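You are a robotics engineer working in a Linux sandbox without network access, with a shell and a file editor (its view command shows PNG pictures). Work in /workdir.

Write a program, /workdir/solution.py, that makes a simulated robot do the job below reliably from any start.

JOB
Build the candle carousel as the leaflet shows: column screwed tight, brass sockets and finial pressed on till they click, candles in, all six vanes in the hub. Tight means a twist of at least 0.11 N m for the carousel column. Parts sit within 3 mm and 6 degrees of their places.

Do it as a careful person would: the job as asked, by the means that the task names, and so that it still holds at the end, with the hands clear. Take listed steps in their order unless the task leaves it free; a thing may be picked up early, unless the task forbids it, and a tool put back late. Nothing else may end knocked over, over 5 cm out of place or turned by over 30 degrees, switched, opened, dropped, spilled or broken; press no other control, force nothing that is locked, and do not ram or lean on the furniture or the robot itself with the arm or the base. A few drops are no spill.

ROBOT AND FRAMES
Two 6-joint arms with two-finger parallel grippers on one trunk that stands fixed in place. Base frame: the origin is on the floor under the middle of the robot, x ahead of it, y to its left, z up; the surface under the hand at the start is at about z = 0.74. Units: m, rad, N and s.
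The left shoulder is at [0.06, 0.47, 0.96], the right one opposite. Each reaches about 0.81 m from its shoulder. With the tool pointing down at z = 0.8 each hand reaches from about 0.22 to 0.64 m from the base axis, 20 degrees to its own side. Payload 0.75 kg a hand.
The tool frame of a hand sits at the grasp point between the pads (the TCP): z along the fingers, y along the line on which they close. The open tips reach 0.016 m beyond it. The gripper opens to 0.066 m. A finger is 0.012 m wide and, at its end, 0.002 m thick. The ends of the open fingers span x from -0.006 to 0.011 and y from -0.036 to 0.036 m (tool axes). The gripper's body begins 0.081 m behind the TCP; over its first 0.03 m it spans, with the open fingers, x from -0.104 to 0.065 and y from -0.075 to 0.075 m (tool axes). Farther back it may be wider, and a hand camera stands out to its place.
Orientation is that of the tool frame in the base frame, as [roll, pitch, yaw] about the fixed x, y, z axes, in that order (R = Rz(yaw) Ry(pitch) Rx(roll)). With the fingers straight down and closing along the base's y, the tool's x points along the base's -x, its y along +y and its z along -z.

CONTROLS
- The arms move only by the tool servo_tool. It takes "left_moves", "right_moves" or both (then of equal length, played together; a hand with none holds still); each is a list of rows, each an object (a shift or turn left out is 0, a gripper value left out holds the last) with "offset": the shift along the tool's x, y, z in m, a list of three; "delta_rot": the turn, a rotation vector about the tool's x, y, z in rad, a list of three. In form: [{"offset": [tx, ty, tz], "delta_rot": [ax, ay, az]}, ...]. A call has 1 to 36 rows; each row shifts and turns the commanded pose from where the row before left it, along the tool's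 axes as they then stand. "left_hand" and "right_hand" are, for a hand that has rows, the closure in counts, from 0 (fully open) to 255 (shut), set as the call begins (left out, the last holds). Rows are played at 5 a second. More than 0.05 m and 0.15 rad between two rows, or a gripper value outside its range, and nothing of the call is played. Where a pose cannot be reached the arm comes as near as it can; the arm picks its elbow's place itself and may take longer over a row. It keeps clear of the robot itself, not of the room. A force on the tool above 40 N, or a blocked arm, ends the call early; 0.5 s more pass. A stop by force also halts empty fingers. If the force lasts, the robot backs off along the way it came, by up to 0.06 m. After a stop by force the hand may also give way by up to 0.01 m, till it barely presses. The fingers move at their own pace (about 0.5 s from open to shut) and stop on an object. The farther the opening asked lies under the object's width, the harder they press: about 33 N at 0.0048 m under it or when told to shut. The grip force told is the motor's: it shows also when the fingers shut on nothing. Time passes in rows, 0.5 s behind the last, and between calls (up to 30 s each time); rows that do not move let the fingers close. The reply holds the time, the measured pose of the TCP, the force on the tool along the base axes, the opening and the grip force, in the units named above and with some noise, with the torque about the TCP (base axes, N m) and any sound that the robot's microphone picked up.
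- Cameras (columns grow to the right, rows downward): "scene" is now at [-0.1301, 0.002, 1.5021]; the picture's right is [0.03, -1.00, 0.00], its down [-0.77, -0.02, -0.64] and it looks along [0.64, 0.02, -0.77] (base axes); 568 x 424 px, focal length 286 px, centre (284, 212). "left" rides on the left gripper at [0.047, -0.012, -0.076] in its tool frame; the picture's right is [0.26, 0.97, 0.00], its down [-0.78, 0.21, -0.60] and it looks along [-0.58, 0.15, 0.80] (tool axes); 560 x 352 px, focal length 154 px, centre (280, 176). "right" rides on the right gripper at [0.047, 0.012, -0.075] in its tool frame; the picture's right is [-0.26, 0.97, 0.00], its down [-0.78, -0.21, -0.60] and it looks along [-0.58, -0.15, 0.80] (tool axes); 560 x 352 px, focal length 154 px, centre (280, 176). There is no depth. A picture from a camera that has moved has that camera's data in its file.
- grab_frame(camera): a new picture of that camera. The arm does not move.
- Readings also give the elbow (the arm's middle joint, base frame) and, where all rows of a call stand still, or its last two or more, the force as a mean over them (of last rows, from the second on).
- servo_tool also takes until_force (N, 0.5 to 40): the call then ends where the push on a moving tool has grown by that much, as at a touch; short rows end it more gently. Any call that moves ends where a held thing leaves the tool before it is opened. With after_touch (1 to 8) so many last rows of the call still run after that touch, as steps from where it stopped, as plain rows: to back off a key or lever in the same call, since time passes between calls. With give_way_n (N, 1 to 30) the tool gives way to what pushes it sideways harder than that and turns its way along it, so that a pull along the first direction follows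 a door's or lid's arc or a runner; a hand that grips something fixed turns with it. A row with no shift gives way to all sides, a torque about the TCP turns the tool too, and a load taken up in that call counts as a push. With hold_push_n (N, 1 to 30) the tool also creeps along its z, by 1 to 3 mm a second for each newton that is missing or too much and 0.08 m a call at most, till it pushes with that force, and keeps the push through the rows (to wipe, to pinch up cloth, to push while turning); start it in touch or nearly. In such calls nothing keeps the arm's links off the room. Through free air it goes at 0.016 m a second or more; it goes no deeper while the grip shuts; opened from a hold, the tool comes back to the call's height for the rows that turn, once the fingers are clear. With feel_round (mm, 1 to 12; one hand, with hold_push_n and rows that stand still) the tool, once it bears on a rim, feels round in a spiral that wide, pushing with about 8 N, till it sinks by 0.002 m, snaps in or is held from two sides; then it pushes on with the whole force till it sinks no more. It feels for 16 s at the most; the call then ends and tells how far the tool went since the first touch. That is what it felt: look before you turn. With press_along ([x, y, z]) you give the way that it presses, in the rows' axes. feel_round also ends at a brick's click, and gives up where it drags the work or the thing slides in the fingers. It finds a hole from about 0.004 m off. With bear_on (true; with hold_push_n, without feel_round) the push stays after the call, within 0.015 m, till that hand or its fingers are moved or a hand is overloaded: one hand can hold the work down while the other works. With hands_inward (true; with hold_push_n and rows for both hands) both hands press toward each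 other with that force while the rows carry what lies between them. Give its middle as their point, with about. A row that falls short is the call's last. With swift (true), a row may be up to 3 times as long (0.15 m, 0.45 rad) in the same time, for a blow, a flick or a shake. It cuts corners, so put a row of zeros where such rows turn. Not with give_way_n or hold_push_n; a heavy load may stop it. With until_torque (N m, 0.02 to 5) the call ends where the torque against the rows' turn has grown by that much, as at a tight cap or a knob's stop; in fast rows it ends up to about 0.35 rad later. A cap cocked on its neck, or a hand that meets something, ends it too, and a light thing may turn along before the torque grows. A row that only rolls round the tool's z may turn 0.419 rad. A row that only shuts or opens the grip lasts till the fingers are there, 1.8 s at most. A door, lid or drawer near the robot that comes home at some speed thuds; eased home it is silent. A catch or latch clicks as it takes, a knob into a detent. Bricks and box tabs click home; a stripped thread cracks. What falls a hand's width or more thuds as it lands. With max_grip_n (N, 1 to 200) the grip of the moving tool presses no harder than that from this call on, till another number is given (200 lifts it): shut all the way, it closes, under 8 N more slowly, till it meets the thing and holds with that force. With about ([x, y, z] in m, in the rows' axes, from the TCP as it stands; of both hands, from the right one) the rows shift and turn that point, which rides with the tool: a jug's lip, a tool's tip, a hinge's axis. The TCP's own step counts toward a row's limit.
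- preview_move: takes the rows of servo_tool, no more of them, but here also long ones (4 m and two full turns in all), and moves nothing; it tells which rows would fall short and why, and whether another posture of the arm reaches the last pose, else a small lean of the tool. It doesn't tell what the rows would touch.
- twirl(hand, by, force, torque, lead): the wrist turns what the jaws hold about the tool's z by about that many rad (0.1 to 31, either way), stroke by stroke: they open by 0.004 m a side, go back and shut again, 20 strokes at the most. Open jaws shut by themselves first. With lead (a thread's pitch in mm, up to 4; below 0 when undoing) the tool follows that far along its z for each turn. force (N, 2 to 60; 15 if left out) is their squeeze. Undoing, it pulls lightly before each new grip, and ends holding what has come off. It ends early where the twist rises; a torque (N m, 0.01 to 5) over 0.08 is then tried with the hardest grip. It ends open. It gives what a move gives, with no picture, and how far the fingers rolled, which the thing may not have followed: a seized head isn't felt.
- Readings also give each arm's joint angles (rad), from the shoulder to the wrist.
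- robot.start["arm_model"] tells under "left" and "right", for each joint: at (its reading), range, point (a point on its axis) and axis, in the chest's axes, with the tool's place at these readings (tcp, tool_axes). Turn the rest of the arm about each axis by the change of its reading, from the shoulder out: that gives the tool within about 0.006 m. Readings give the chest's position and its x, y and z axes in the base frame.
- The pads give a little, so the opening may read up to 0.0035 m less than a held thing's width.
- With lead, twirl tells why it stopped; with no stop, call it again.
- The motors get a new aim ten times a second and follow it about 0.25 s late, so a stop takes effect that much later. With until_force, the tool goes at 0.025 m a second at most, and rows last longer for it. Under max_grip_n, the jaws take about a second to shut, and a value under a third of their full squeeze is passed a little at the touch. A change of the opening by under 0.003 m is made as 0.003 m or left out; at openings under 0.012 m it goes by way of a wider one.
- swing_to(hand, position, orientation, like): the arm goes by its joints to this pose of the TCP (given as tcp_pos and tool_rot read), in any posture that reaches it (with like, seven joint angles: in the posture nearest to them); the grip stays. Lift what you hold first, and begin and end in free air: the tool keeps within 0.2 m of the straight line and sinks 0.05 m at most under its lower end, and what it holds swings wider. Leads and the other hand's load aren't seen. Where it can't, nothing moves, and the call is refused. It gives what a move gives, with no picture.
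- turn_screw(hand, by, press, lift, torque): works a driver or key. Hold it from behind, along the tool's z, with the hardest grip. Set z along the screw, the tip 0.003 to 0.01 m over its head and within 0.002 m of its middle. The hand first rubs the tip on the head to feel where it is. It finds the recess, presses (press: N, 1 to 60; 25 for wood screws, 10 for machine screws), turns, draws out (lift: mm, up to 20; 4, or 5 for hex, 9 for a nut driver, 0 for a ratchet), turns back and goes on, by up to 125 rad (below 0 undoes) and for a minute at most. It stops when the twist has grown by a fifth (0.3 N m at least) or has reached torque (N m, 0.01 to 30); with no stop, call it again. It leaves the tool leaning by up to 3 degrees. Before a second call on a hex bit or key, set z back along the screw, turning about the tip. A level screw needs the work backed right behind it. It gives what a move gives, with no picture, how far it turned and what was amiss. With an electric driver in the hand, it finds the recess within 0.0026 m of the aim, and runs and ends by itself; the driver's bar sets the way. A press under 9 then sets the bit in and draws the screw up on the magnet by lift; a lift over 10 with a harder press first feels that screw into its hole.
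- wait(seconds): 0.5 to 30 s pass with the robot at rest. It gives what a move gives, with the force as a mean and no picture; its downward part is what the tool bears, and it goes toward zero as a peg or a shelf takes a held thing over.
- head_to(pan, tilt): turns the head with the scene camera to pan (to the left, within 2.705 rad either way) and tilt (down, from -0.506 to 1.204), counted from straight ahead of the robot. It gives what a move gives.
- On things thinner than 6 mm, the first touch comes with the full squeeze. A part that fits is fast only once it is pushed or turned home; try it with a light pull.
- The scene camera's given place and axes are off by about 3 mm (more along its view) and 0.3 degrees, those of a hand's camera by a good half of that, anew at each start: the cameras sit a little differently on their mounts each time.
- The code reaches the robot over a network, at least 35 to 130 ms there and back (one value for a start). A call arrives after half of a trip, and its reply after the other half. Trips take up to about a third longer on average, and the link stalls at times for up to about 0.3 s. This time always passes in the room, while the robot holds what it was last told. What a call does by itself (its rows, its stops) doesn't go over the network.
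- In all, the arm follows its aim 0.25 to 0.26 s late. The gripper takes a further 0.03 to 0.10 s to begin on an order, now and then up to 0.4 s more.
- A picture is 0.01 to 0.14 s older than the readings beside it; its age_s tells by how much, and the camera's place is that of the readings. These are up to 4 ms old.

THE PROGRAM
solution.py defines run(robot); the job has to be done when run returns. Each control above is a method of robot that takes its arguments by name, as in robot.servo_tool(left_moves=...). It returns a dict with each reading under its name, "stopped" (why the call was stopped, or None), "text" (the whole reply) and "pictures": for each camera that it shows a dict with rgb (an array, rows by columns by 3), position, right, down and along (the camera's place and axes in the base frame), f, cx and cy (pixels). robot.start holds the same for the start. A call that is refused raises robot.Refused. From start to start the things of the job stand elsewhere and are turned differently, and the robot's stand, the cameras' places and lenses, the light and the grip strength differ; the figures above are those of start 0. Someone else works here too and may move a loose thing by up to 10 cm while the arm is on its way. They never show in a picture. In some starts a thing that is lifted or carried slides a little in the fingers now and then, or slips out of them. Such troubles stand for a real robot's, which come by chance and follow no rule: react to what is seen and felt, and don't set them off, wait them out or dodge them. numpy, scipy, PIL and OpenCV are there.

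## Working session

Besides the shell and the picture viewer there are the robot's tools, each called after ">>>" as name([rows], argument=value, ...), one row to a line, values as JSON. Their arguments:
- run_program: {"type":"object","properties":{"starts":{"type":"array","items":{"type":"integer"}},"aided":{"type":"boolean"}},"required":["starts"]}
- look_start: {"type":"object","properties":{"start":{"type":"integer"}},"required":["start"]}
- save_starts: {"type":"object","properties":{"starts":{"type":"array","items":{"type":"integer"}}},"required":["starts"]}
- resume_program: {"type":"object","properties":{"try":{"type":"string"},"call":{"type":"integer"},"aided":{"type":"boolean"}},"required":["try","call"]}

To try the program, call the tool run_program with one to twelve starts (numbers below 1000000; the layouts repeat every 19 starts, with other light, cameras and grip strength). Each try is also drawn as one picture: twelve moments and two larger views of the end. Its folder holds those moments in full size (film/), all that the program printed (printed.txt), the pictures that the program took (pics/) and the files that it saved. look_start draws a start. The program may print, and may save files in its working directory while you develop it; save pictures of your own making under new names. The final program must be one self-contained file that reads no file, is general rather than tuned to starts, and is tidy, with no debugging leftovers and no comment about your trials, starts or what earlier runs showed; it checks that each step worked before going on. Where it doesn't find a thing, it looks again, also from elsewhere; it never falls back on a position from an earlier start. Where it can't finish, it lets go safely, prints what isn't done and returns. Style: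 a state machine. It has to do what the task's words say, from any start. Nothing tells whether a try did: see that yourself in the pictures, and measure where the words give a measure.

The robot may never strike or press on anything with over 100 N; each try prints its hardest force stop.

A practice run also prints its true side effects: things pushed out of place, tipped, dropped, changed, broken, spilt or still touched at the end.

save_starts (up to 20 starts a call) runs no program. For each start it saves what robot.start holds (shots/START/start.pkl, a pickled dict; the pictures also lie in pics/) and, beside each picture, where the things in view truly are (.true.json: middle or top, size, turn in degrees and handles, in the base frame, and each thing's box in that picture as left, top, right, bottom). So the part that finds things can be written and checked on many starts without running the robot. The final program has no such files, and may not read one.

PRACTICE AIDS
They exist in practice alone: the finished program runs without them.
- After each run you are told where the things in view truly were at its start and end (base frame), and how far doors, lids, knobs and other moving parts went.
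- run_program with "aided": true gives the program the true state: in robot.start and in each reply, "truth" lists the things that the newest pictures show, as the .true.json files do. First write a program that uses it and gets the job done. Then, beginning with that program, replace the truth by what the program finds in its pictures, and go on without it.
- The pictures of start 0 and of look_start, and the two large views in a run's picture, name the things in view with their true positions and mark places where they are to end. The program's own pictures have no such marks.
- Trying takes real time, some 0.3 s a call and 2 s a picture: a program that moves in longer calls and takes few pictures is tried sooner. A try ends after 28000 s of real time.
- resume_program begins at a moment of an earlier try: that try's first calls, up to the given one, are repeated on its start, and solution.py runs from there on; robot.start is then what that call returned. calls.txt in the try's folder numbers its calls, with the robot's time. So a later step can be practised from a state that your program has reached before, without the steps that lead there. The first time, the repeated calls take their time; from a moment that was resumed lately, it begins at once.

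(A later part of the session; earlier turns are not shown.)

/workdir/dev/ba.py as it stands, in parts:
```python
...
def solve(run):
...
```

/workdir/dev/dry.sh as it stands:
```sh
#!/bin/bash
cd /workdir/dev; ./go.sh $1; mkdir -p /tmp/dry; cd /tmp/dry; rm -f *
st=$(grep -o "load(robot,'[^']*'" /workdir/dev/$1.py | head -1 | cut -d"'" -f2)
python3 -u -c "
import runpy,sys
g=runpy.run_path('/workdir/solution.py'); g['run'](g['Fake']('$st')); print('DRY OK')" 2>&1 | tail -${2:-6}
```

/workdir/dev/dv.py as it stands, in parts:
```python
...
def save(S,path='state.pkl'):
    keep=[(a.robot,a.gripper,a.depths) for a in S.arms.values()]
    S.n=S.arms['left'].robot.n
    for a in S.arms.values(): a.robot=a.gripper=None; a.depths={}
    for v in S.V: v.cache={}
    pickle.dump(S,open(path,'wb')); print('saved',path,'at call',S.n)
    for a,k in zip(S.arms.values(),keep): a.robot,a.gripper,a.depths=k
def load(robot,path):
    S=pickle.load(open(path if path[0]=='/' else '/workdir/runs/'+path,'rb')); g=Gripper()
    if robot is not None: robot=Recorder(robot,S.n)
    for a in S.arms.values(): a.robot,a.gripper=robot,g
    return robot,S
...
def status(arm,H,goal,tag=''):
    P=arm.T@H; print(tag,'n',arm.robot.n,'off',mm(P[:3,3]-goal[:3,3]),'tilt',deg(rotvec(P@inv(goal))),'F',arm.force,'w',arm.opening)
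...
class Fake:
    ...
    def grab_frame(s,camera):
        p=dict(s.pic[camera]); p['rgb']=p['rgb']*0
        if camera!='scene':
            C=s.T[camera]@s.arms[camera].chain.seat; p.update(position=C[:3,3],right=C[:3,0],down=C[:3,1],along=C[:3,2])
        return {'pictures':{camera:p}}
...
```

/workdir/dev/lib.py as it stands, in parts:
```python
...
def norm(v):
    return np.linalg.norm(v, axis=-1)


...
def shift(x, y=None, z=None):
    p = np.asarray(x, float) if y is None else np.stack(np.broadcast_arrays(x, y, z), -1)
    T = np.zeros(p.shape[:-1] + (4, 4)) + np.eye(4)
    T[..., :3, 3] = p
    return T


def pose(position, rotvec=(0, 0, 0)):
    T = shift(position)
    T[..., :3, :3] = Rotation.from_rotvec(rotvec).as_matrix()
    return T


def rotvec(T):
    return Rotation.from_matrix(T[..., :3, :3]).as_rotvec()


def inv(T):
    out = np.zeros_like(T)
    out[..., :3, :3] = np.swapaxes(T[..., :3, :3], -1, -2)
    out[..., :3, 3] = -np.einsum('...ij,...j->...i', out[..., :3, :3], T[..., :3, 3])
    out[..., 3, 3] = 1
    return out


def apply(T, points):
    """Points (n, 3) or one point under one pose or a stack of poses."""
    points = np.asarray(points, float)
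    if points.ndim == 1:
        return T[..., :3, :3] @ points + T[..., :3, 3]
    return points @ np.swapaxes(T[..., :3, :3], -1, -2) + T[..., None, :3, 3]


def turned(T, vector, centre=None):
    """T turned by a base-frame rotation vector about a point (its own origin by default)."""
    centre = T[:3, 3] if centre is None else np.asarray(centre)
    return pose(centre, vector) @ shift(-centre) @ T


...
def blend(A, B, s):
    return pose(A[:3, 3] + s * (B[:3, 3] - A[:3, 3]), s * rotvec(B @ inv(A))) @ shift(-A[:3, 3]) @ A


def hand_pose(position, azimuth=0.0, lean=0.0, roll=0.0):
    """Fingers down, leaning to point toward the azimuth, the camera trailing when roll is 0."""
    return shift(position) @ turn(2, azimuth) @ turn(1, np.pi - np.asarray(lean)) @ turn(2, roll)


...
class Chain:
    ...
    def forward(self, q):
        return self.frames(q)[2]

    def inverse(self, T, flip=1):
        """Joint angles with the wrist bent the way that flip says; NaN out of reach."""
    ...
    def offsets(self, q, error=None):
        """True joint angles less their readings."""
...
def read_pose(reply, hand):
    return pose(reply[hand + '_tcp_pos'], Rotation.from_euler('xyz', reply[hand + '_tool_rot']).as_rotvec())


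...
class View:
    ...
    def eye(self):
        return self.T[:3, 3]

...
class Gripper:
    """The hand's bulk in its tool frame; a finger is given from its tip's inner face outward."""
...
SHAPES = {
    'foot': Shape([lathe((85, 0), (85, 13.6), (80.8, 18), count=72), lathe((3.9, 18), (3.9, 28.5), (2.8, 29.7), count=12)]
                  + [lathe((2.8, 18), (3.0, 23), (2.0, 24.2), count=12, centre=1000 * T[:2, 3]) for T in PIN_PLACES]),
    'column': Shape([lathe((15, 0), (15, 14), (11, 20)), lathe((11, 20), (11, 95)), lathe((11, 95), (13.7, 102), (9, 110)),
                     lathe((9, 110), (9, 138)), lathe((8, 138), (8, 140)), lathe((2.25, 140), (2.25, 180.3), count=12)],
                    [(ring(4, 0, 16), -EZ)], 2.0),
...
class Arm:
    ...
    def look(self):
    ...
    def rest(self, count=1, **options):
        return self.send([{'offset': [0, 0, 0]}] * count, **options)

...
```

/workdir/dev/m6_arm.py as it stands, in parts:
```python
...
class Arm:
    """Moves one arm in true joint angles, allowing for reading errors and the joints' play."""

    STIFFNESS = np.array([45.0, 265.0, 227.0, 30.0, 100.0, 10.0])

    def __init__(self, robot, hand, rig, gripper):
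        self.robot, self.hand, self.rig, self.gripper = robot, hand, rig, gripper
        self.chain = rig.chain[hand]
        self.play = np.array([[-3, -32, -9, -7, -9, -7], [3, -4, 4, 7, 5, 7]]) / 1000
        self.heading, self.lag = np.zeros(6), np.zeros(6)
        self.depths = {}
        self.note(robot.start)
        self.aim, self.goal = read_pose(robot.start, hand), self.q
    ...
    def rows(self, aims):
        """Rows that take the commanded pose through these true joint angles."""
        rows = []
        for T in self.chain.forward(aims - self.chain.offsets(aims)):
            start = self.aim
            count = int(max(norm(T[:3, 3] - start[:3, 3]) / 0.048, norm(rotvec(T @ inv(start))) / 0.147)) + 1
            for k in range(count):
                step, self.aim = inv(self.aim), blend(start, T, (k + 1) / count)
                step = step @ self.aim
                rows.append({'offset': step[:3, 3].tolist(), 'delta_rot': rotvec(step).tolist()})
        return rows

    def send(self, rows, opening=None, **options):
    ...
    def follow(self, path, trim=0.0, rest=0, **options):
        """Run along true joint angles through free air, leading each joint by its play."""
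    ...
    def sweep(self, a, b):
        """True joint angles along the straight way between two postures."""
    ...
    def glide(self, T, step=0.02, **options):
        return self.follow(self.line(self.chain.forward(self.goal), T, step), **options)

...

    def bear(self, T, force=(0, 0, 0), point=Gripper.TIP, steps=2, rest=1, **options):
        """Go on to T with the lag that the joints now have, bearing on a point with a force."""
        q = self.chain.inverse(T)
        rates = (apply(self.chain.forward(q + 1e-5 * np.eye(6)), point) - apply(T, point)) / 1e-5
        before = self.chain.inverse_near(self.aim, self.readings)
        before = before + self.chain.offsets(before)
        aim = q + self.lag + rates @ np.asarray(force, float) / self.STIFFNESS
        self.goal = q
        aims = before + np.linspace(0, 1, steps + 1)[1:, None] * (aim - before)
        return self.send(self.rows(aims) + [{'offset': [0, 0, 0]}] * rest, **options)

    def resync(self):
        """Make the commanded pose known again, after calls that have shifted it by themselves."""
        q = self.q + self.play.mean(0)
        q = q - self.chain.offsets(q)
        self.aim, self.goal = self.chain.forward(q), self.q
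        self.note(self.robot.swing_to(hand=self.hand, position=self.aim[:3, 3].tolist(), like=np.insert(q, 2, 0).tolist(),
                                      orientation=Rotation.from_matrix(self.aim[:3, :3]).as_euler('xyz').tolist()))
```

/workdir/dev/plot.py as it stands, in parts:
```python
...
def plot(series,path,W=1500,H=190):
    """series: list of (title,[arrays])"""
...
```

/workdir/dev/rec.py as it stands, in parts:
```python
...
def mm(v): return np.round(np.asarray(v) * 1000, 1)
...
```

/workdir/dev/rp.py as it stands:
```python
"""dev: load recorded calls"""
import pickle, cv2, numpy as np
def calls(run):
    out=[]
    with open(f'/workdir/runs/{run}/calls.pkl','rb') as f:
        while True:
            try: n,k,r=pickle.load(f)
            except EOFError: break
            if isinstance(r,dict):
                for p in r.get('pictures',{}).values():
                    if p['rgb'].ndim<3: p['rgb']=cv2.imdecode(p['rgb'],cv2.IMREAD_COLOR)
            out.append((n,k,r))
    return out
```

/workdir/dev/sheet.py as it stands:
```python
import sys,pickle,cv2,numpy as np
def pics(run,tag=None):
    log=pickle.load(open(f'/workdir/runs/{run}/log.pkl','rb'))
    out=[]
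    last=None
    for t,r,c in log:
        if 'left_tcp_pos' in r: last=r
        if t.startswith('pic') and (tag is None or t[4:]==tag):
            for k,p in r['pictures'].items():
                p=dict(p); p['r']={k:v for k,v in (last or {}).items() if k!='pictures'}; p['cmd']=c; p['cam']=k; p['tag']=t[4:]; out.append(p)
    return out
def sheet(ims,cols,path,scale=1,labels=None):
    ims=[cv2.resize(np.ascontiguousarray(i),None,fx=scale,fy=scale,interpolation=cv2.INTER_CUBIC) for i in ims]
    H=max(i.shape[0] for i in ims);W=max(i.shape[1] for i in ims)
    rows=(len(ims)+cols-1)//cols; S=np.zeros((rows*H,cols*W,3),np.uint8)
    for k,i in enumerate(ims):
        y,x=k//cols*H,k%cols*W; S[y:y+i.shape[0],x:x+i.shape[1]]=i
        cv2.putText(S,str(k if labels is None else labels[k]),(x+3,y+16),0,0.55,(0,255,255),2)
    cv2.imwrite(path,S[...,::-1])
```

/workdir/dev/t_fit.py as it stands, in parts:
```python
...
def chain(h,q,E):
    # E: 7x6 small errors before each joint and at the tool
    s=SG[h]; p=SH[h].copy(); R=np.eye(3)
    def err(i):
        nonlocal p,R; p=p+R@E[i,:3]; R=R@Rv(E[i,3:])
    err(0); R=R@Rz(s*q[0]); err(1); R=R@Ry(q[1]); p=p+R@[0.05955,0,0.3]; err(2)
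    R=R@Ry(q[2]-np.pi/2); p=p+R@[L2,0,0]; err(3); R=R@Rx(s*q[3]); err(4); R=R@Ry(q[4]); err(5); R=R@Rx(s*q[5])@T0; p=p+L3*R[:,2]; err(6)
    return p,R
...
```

View /workdir/v/a.png

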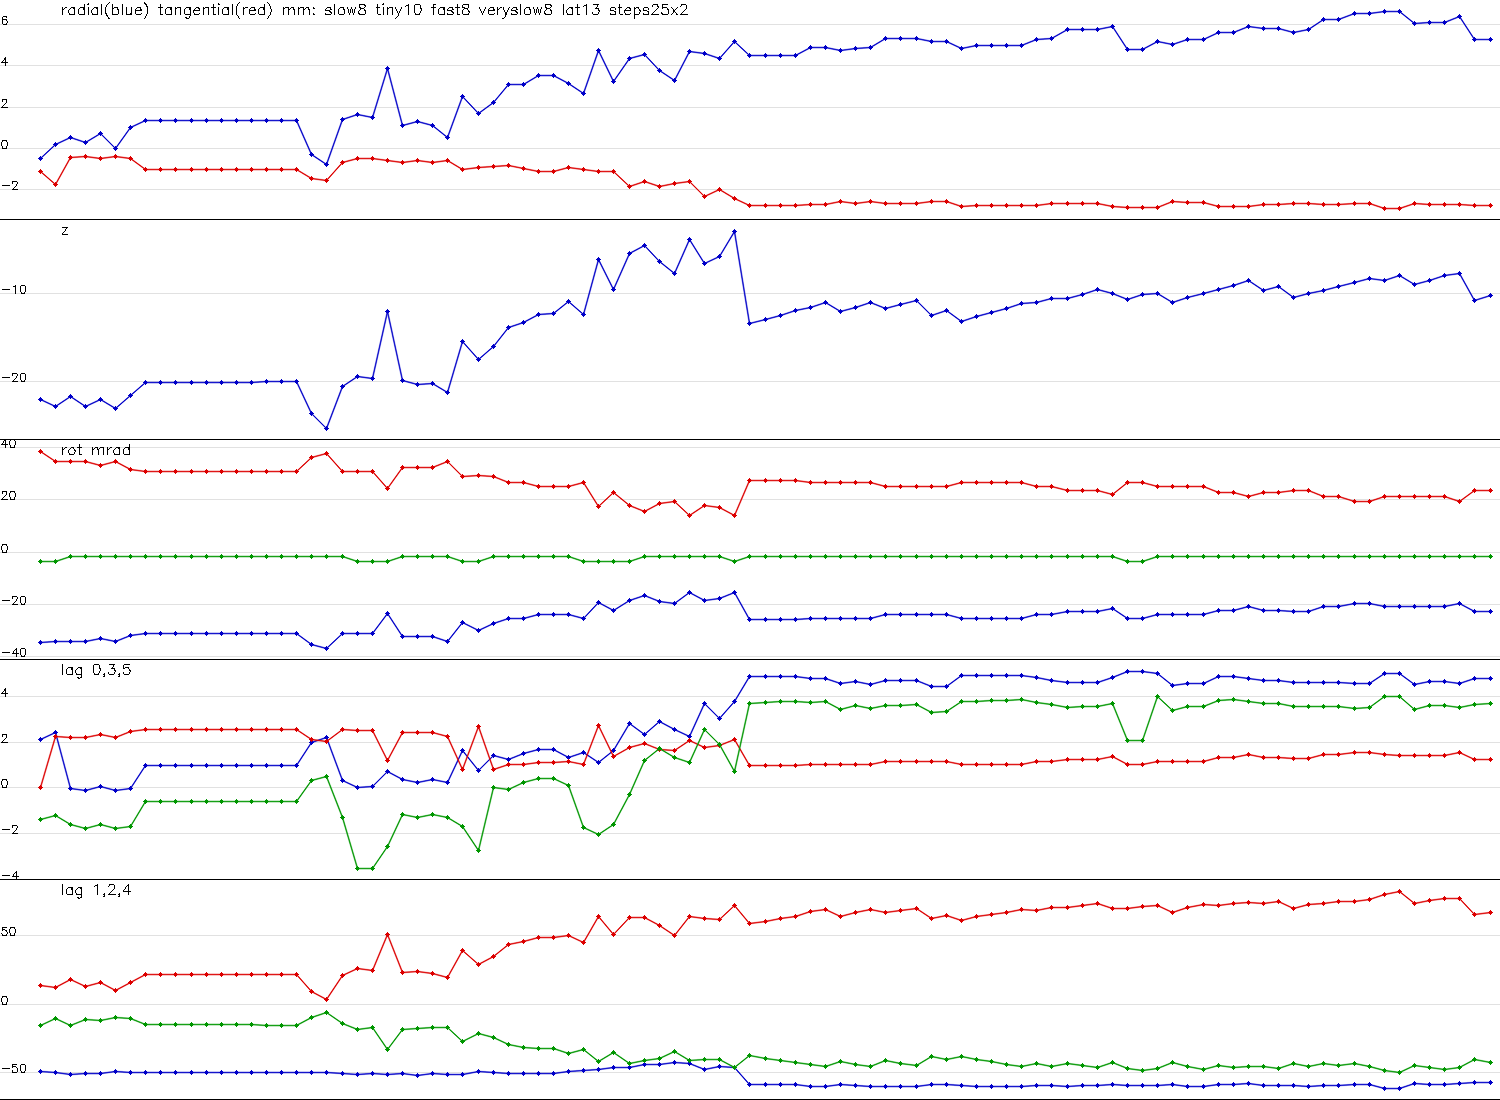

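```bash
cd /workdir/dev; cat > t6.py <<'E'
from dv import *; from plot import *
_,S=load(None,'016_start6/state.pkl'); arm=S.arms['right']; c=arm.chain
ser=[]
for dp,dr in ((9,9),(4,4),(4,3),(3,3)):
    aim=arm.aim; G=[]
    for n,k,r in calls(sys.argv[1]):
        for row in k['right_moves']: aim=aim@pose(np.round(row['offset'],dp),np.round(row.get('delta_rot',[0,0,0]),dr))
        G.append((c.inverse(aim)-c.inverse(read_pose(r,'right')))*1000)
    G=np.array(G); ser.append((f'round {dp} {dr} lag 1,2,4',[G[:,1],G[:,2],G[:,4],G[:,0]]))
plot(ser,'/workdir/v/a.png',H=220)
E
python3 t6.py 020_start6
```

```text
(no output)
```

View /workdir/v/a.png

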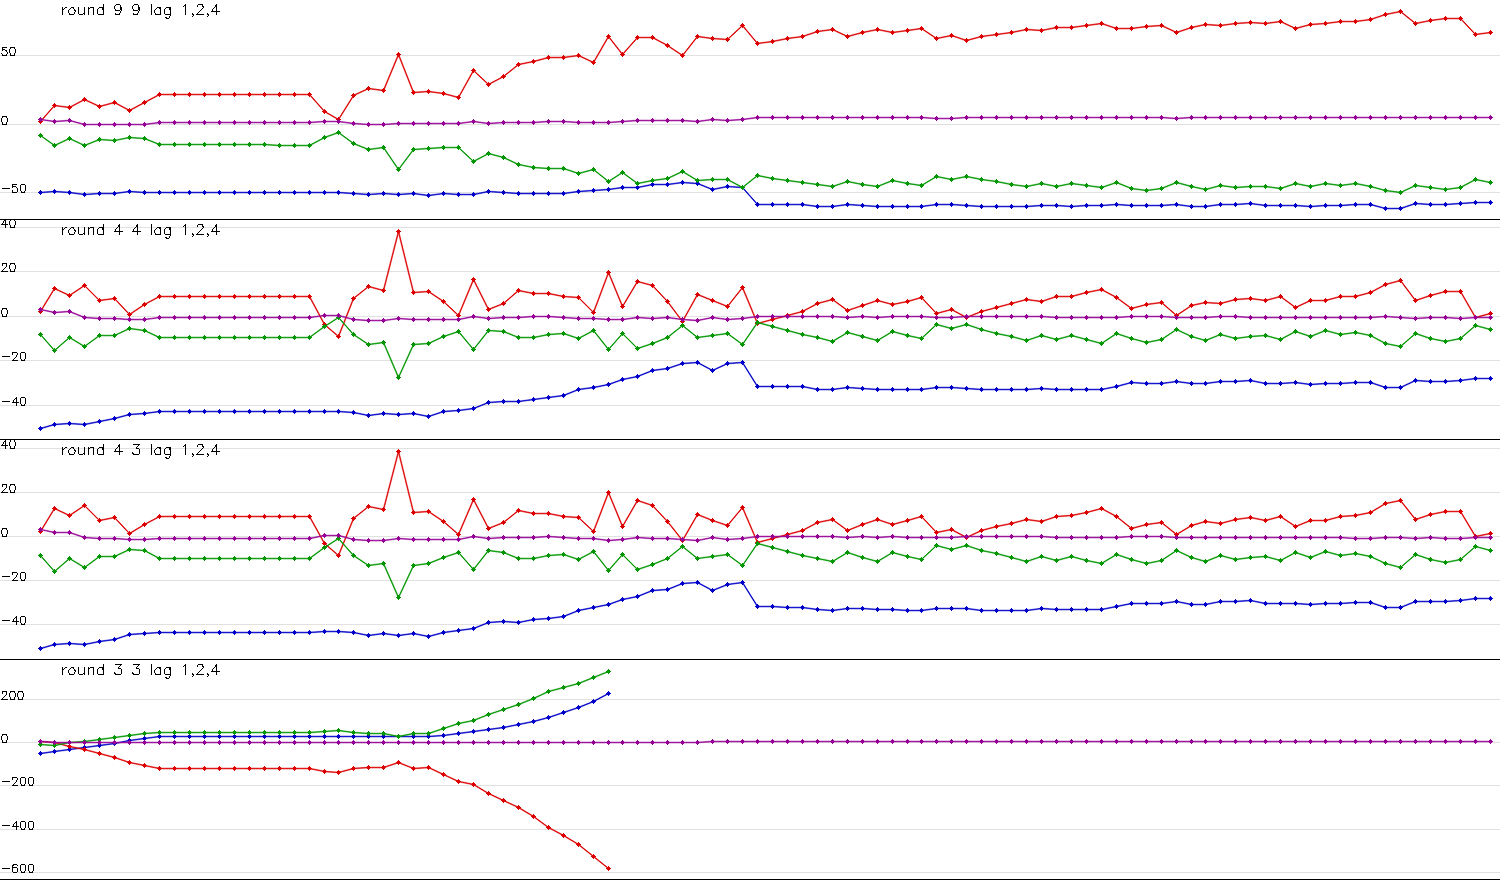

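```bash
cd /workdir/dev; python3 - <<'E'
s=open('m6_arm.py').read()
s=s.replace("""                step, self.aim = inv(self.aim), blend(start, T, (k + 1) / count)
                step = step @ self.aim
                rows.append({'offset': step[:3, 3].tolist(), 'delta_rot': rotvec(step).tolist()})
""","""                step = inv(self.aim) @ blend(start, T, (k + 1) / count)
                offset, spin = step[:3, 3].round(4), rotvec(step).round(3)
                self.aim = self.aim @ pose(offset, spin)
                rows.append({'offset': offset.tolist(), 'delta_rot': spin.tolist()})
""")
s=s.replace("""    def bear(self""","""    def rates(self, point):
        \"\"\"How a point of the tool frame moves and turns with each joint (6 x 6).\"\"\"
        T, moved = self.chain.forward(self.q), self.chain.forward(self.q + 1e-6 * np.eye(6))
        return np.c_[apply(moved, point) - apply(T, point), rotvec(moved @ inv(T))].T / 1e-6

    def nudge(self, change, load=0.0, rest=2):
        \"\"\"Change some joints a little; the others get aims in the middle of their play, which holds them.\"\"\"
        before, heading = self.q, np.sign(change)
        self.lag = self.play.mean(0) + 0.5 * heading * np.ptp(self.play, axis=0)
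        aim = before + change + self.lag + load
        self.send(self.rows(aim[None]) + [{'offset': [0, 0, 0]}] * rest)
        self.goal, self.heading = self.q, heading
        return self.q - before

    def settle(self, T, point=Gripper.TIP, within=(0.0004, 0.0012, 0.015), tries=10):
        \"\"\"Bring a point of the tool frame onto its mark at T, within (across, up, turn).\"\"\"
        weight = 1 / np.repeat(within, (2, 1, 3))
        for attempt in range(tries + 1):
            miss = np.r_[apply(T, point) - apply(self.T, point), rotvec(T @ inv(self.T))] * weight
            if max(norm(miss[:2]), abs(miss[2]), norm(miss[3:])) < 1 or attempt == tries:
                break
            J = self.rates(point) * weight[:, None] * self.SCATTER
            options = J * self.JOINT_SETS[:, None]
            across = np.swapaxes(options, 1, 2)
            changes = np.linalg.solve(across @ options + 0.003 * np.eye(6), (across @ miss)[..., None])[..., 0]
            cost = norm(changes @ J.T - miss) ** 2 + 0.003 * norm(changes) ** 2 + 0.3 * self.JOINT_SETS @ np.sum(J * J, 0)
            change = (changes * self.JOINT_SETS)[1 + cost[1:].argmin()] * self.SCATTER
            short = change - self.nudge(change)
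            for j in np.flatnonzero(change):
                self.play[int(change[j] > 0), j] += 0.4 * np.clip(short[j], -3 * self.SCATTER[j], 3 * self.SCATTER[j])
        self.tries = attempt
        return miss / weight

    def bear(self""")
s=s.replace("""    STIFFNESS = np.array([45.0, 265.0, 227.0, 30.0, 100.0, 10.0])
""","""    STIFFNESS = np.array([43.0, 265.0, 227.0, 60.0, 60.0, 10.0])
    SCATTER = np.array([0.7, 3.0, 4.0, 2.0, 2.5, 2.0]) / 1000
    JOINT_SETS = np.array(list(itertools.product((0, 1), repeat=6)))
""")
open('m6_arm.py','w').write(s)
E
cat > p6.py <<'E'
from dv import *
def run(robot):
    robot,S=load(robot,'016_start6/state.pkl'); arm=S.arms['right']; c=arm.chain
    arm.glide(shift(0,0,.04)@S.W,rest=2); arm.resync(); rng=np.random.default_rng(1); log=[]
    P=np.array([0,0,.03])
    for base,az,lean in (((.42,-.18,.95),.7,0),((.40,-.25,.93),.6,.45),((.52,-.12,.96),.7,.6),((.42,-.28,.93),1.2,.7)):
      for k in range(6):
        T=hand_pose(np.array(base)+rng.uniform(-.01,.01,3),az,lean)
        arm.follow(arm.sweep(arm.goal,c.inverse(shift(0,0,.03)@T))); arm.glide(T,rest=2); e0=apply(arm.T,P)-apply(T,P); n0=robot.n
        m=arm.settle(T,P); p0=apply(arm.T,P)
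        J=arm.rates(P); d=np.zeros(6); d[1]=-.004/J[2,1]; arm.nudge(d)
        print(lean,'first',mm(e0),'tries',arm.tries,'miss',mm(m),'drop',mm(apply(arm.T,P)-p0),'exp',mm((J@d)[:3]))
      print(mm(arm.play))
E
./dry.sh p6 4
```

```text
0.7 first [0. 0. 0.] tries 0 miss [-0.  -0.  -0.   0.1  0.3 -0.3] drop [-0.6 -0.1 -4. ] exp [-0.5 -0.1 -4. ]
[[-0.2 -2.1  0.1  0.4 -0.   0.1]
 [ 0.4  0.   0.   0.2 -0.1 -0.4]]
DRY OK
```

>>> resume_program(try="016_start6", call=95)

```text
start 6: the program ran to its end; ended at 406 s after 199 calls; force stops 0; side effects: cc column is still touched; picture: runs/021_start6/film.png
truly, at the start (base frame, m): carousel foot middle [0.503, -0.09, 0.766], turned -90.0 degrees; chime candle middle [0.343, -0.42, 0.79], turned -90.0 degrees; chime candle middle [0.413, -0.42, 0.79], turned -90.0 degrees; chime candle middle [0.483, -0.42, 0.79], turned -90.0 degrees; chime candle middle [0.553, -0.42, 0.79], turned -90.0 degrees; fan hub middle [0.587, -0.244, 0.761], turned 42.0 degrees; fan vane middle [0.42, 0.387, 0.746], turned 9.0 degrees; fan vane middle [0.363, 0.155, 0.764], turned 0.0 degrees; fan vane middle [0.363, 0.08, 0.764], turned 0.0 degrees; fan vane middle [0.518, 0.23, 0.764], turned 0.0 degrees; fan vane middle [0.518, 0.155, 0.764], turned 0.0 degrees; fan vane middle [0.518, 0.08, 0.764], turned 0.0 degrees; carousel column middle [0.346, -0.043, 0.764], turned 117.0 degrees; candle socket middle [0.335, -0.241, 0.763], turned -124.0 degrees; candle socket middle [0.444, -0.325, 0.763], turned 83.0 degrees; candle socket middle [0.504, -0.213, 0.763], turned -119.0 degrees
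truly, at the end (base frame, m): carousel foot middle [0.453, -0.121, 0.766], turned -90.0 degrees; chime candle middle [0.343, -0.42, 0.79], turned -90.0 degrees; chime candle middle [0.413, -0.42, 0.79], turned -90.0 degrees; chime candle middle [0.483, -0.42, 0.79], turned -90.0 degrees; fan hub middle [0.587, -0.244, 0.761], turned 42.0 degrees; fan vane middle [0.42, 0.387, 0.746], turned 9.0 degrees; fan vane middle [0.363, 0.155, 0.764], turned 0.0 degrees; fan vane middle [0.363, 0.08, 0.764], turned 0.0 degrees; fan vane middle [0.518, 0.23, 0.764], turned 0.0 degrees; fan vane middle [0.518, 0.155, 0.764], turned 0.0 degrees; fan vane middle [0.518, 0.08, 0.764], turned 0.0 degrees; carousel column middle [0.438, -0.262, 0.891], turned -44.0 degrees; candle socket middle [0.335, -0.241, 0.763], turned -124.0 degrees; candle socket middle [0.444, -0.325, 0.763], turned 83.0 degrees; candle socket middle [0.504, -0.213, 0.763], turned -119.0 degrees; candle socket middle [0.53, -0.357, 0.763], turned 118.0 degrees
 1.1] tries 4 miss [ 0.2 -0.1  1.  -5.1  0.1 -0.7] drop [-0.3 -0.  -3.3] exp [-0.3 -0.2 -4. ]
[[ -5.7 -48.1  -9.2  -4.1  -2.6  -4.4]
 [  2.4  -2.1  -4.5   5.1   6.    3.4]]
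0.45 first [ 2.2 -3.   3.2] tries 10 miss [ -0.7  -0.5  -4.  -14.9   8.5  -0.9] drop [-0.1 -0.  -3.4] exp [-0.4 -0.2 -4. ]
0.45 first [ 0.7 -0.1  2.1] tries 2 miss [-0.1  0.2  0.5  1.2 -1.5 -6.5] drop [-0.2 -0.5 -4. ] exp [-0.4 -0.3 -4. ]
0.45 first [ 2.  -1.4  1.1] tries 1 miss [ 0.3  0.1 -0.6  3.   1.  -2.8] drop [-0.2 -0.  -2.6] exp [-0.4 -0.3 -4. ]
0.45 first [ 1.5 -3.4  2.1] tries 5 miss [-0.3 -0.2 -0.3 -3.5 -0.7 -1.1] drop [-0.1 -0.3 -3.5] exp [-0.4 -0.2 -4. ]
0.45 first [-0.2 -1.8  0.5] tries 8 miss [ 0.3  0.2 -0.3  2.2  9.2 -2.7] drop [-0.3 -0.6 -4.9] exp [-0.4 -0.3 -4. ]
0.45 first [ 0.9 -1.5  2.4] tries 5 miss [-0.   0.2 -0.5  0.8  0.5  3.8] drop [ 0.1 -0.4 -3.4] exp [-0.4 -0.2 -4. ]
[[ -3.4 -34.8 -13.6  -3.1  -7.   -4.9]
 [  3.2  -1.   -2.    2.7   2.7   8.8]]
0.6 first [ 0.2  1.2 -2.9] tries 10 miss [ 0.3 -0.1  0.4  2.9  0.2 -0.2] drop [-0.7 -0.9 -5.7] exp [-0.1 -0.1 -4. ]
0.6 first [0.5 0.3 1.5] tries 10 miss [ 0.2 -0.2  0.7  1.4 -7.2 -9.8] drop [ 0.  -0.1 -2.4] exp [-0.1 -0.1 -4. ]
0.6 first [-0.2 -3.4 -2. ] tries 2 miss [  0.2  -0.   -0.2 -10.7   7.8  -0.2] drop [-0.1  0.4 -3.7] exp [-0.1 -0.1 -4. ]
0.6 first [-0.5  3.5  4.4] tries 1 miss [  0.1   0.3  -0.2   4.5 -11.   -0.1] drop [-0.  -0.2 -3.9] exp [-0.1 -0.1 -4. ]
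0.6 first [-0.8  3.3  3.8] tries 3 miss [ 0.2  0.2 -0.4  6.1 -2.7  1.6] drop [ 0.4  0.6 -4. ] exp [-0.1 -0.1 -4. ]
0.6 first [-0.2 -1.1  1.8] tries 2 miss [ 0.3  0.2  0.2 -0.7 -1.7 -5.5] drop [ 0.8  0.6 -3.4] exp [-0.1 -0.1 -4. ]
[[ -4.  -49.1 -18.2  -5.3  -9.2  -3. ]
 [  5.3  -3.   -2.2   4.7   2.7   7.8]]
0.7 first [ 2.8 -2.2  2.9] tries 10 miss [ 0.9  0.6  1.   7.  -7.9 -3.1] drop [ 0.7 -0.1 -2.1] exp [-0.5 -0.1 -4. ]
0.7 first [0.  0.3 2.1] tries 10 miss [-0.2 -0.3 -0.3 -1.8  8.5  1.7] drop [-0.5 -0.8 -5.2] exp [-0.5 -0.1 -4. ]
0.7 first [ 0. -0.  1.] tries 0 miss [-0.   0.  -1.   3.5  1.3  1. ] drop [-0.6  0.2 -3.9] exp [-0.5 -0.1 -4. ]
0.7 first [-2.  -1.5  0.8] tries 5 miss [-0.  -0.2 -0.2 -2.   7.1  4.7] drop [-0.4 -0.3 -3.4] exp [-0.5 -0.1 -4. ]
0.7 first [ 0.9 -1.4  0.6] tries 3 miss [ 0.1  0.3 -0.2  0.6  1.7  2.9] drop [-0.1  0.5 -3.5] exp [-0.5 -0.1 -4. ]
0.7 first [ 1.4 -3.7  1.7] tries 4 miss [ 0.1 -0.2  0.4  6.3 -2.3 -2.9] drop [-0.1 -0.2 -5.3] exp [-0.5 -0.1 -4. ]
[[ -3.4 -39.3 -19.7   0.9  -8.1  -1. ]
 [  3.3  -1.7   1.8  10.1   2.    6.6]]
```

```bash
cd /workdir/dev; cat >> dv.py <<'E'
def peck(arm,W,p,touch,off=(0,0),tag=''):
    """W: seated tool pose; p: part's mouth in the tool frame; returns height reached"""
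    U=shift(off[0],off[1],touch)@W; mark=apply(W,p)
    def at(): return apply(arm.T,p)-mark
    way=arm.rates(p)[:3,1]; way=way/way[2]
    if at()[2]<touch+.001: d=np.zeros(6); d[1]=(touch+.003-at()[2])/arm.rates(p)[2,1]; arm.nudge(d)
    arm.settle(shift(way*.0025)@U,p,(0.0004,0.0012,0.015)); o=[at()]; n=arm.tries
    for k in range(2):
        d=np.zeros(6); d[1]=(touch-.002-.001*k-at()[2])/arm.rates(p)[2,1]; arm.nudge(d); o.append(at())
    print(tag,'aim',mm(off),'n',n,*[mm(x) for x in o],'F',arm.force)
    return o[-1][2]
E
cat > p7.py <<'E'
from dv import *
def run(robot):
    robot,S=load(robot,'016_start6/state.pkl'); arm=S.arms['right']; c=arm.chain; H,W,goal=S.H,S.W,S.goal; p=H[:3,3]; sh=SHAPES['column']
    arm.glide(shift(0,0,.035)@W,rest=2); arm.resync()
    W=turned(W,[0,0,2.6],goal[:3,3]); print(c.inverse(W))
    arm.follow(arm.sweep(arm.goal,c.inverse(shift(0,0,.035)@W))); arm.glide(shift(0,0,.018)@W,rest=2)
    for off in ((0,0),(.001,0),(-.001,0),(0,.001),(0,-.001)):
        if peck(arm,W,p,.0115,off)<.0102: break
    arm.glide(shift(0,0,.004)@W,rest=2); status(arm,H,goal); save(S,'in.pkl')
    q0=c.inverse(W)
    def roll(to,z,F,n):
        q=c.inverse(shift(0,0,z)@W); q[5]=to
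        J=arm.rates(p)[:3]; a1=q+arm.play.mean(0); a1[1]=q[1]+arm.play[1,1]+F*-J[2,1]/265
        a0=c.inverse(arm.aim); a0=a0+c.offsets(a0)
        arm.send(arm.rows(a0+np.linspace(0,1,n+1)[1:,None]*(a1-a0))+[{'offset':[0,0,0]}]*2); arm.goal=arm.q
        return a1[5]-arm.q[5]
    for stroke in range(3):
        for a in np.arange(q0[5]+.6,2.9,.6):
            z=(arm.T@H)[2,3]-goal[2,3]
            lag=roll(a,z,6,4); v=arm.look(); 
            r=robot.grab_frame(camera='scene'); tr={t['name']:t for t in r.get('truth',[])}
            print(f'q6 {a:.2f} lag {lag*1000:.1f} off',mm((arm.T@H)[:3,3]-goal[:3,3]),'F',arm.force,'M',arm.reply['right_wrist_torque'][2],[(tr[n]['centre'][2],tr[n]['yaw']) for n in ('carousel foot','carousel column') if n in tr])
        save(S,f's{stroke}.pkl'); z=(arm.T@H)[2,3]-goal[2,3]
        roll(a,z,0,1); arm.rest(3,opening=.034); roll(q0[5],z,0,20); arm.goal=arm.q; arm.settle(shift(0,0,z)@W,within=(.0007,.002,.02)); arm.rest(5,opening=0)
    save(S)
E
./dry.sh p7 30 | head -14
```

```text
q6 -0.75 lag -0.5 off [1.4 2.2 9.5] F [1.3 1.1 1.7] M -0.02 []
q6 -0.15 lag 0.1 off [2.2 1.7 4.8] F [1.3 1.1 1.7] M -0.02 []
q6 0.45 lag -0.4 off [2.5 0.9 0.1] F [1.3 1.1 1.7] M -0.02 []
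q6 1.05 lag -0.7 off [ 2.2 -0.2 -4.6] F [1.3 1.1 1.7] M -0.02 []
q6 1.65 lag 0.4 off [ 1.4 -0.7 -9.3] F [1.3 1.1 1.7] M -0.02 []
q6 2.25 lag 0.1 off [  0.5  -0.8 -13.9] F [1.3 1.1 1.7] M -0.02 []
q6 2.85 lag -0.3 off [ -0.4  -0.4 -18.5] F [1.3 1.1 1.7] M -0.02 []
saved s0.pkl at call 139
q6 -1.95 lag 0.5 off [ -0.5   1.8 -21.3] F [1.3 1.1 1.7] M -0.02 []
q6 -1.35 lag 0.1 off [  0.2   2.2 -26. ] F [1.3 1.1 1.7] M -0.02 []
q6 -0.75 lag -0.3 off [  1.2   2.2 -30.7] F [1.3 1.1 1.7] M -0.02 []
q6 -0.15 lag -0.5 off [  1.9   1.6 -35.4] F [1.3 1.1 1.7] M -0.02 []
q6 0.45 lag 0.0 off [  2.2   0.8 -40.1] F [1.3 1.1 1.7] M -0.02 []
q6 1.05 lag -0.3 off [  2.   -0.2 -44.8] F [1.3 1.1 1.7] M -0.02 []
```

```bash
cd /workdir; ls dev runs; cat dev/p7.py
```

```text
dev:
__pycache__
ba.py
base.py
dry.sh
dv.py
e1.py
e2.py
e3.py
e4.py
e5.py
e6.py
e7.py
go.sh
lib.py
m1_kin.py
m2_cal.py
m3_shape.py
m4_world.py
m5_parts.py
m6_arm.py
mk.sh
mk6.py
mkcal.py
old.py
p1.py
p2.py
p3.py
p4.py
p5.py
p6.py
p7.py
plot.py
rec.py
rp.py
sheet.py
t1.py
t2.py
t3.py
t4.py
t5.py
t6.py
t_K.py
t_cal.py
t_cal2.py
t_dim1.py
t_dim2.py
t_dim3.py
t_dim4.py
t_dim5.py
t_err.py
t_fing.py
t_fit.py
t_fric.py
t_grip.py
t_ik.py
t_map.py
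t_mount.py
t_steps.py

runs:
002_start1
003_start0
004_start15
005_start1
005_start14
006_start1
007_start12
008_start12
009_start9
010_start0
010_start1
010_start4
010_start6
011_start6
012_start6
013_start6
014_start6
015_start6
016_start6
017_start6
018_start6
019_start6
020_start6
021_start6
from dv import *
def run(robot):
    robot,S=load(robot,'016_start6/state.pkl'); arm=S.arms['right']; c=arm.chain; H,W,goal=S.H,S.W,S.goal; p=H[:3,3]; sh=SHAPES['column']
    arm.glide(shift(0,0,.035)@W,rest=2); arm.resync()
    W=turned(W,[0,0,2.6],goal[:3,3]); print(c.inverse(W))
    arm.follow(arm.sweep(arm.goal,c.inverse(shift(0,0,.035)@W))); arm.glide(shift(0,0,.018)@W,rest=2)
    for off in ((0,0),(.001,0),(-.001,0),(0,.001),(0,-.001)):
        if peck(arm,W,p,.0115,off)<.0102: break
    arm.glide(shift(0,0,.004)@W,rest=2); status(arm,H,goal); save(S,'in.pkl')
    q0=c.inverse(W)
    def roll(to,z,F,n):
        q=c.inverse(shift(0,0,z)@W); q[5]=to
        J=arm.rates(p)[:3]; a1=q+arm.play.mean(0); a1[1]=q[1]+arm.play[1,1]+F*-J[2,1]/265
        a0=c.inverse(arm.aim); a0=a0+c.offsets(a0)
        arm.send(arm.rows(a0+np.linspace(0,1,n+1)[1:,None]*(a1-a0))+[{'offset':[0,0,0]}]*2); arm.goal=arm.q
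        return a1[5]-arm.q[5]
    for stroke in range(3):
        for a in np.arange(q0[5]+.6,2.9,.6):
            z=(arm.T@H)[2,3]-goal[2,3]
            lag=roll(a,z,6,4); v=arm.look(); 
            r=robot.grab_frame(camera='scene'); tr={t['name']:t for t in r.get('truth',[])}
            print(f'q6 {a:.2f} lag {lag*1000:.1f} off',mm((arm.T@H)[:3,3]-goal[:3,3]),'F',arm.force,'M',arm.reply['right_wrist_torque'][2],[(tr[n]['centre'][2],tr[n]['yaw']) for n in ('carousel foot','carousel column') if n in tr])
        save(S,f's{stroke}.pkl'); z=(arm.T@H)[2,3]-goal[2,3]
        roll(a,z,0,1); arm.rest(3,opening=.034); roll(q0[5],z,0,20); arm.goal=arm.q; arm.settle(shift(0,0,z)@W,within=(.0007,.002,.02)); arm.rest(5,opening=0)
    save(S)
```

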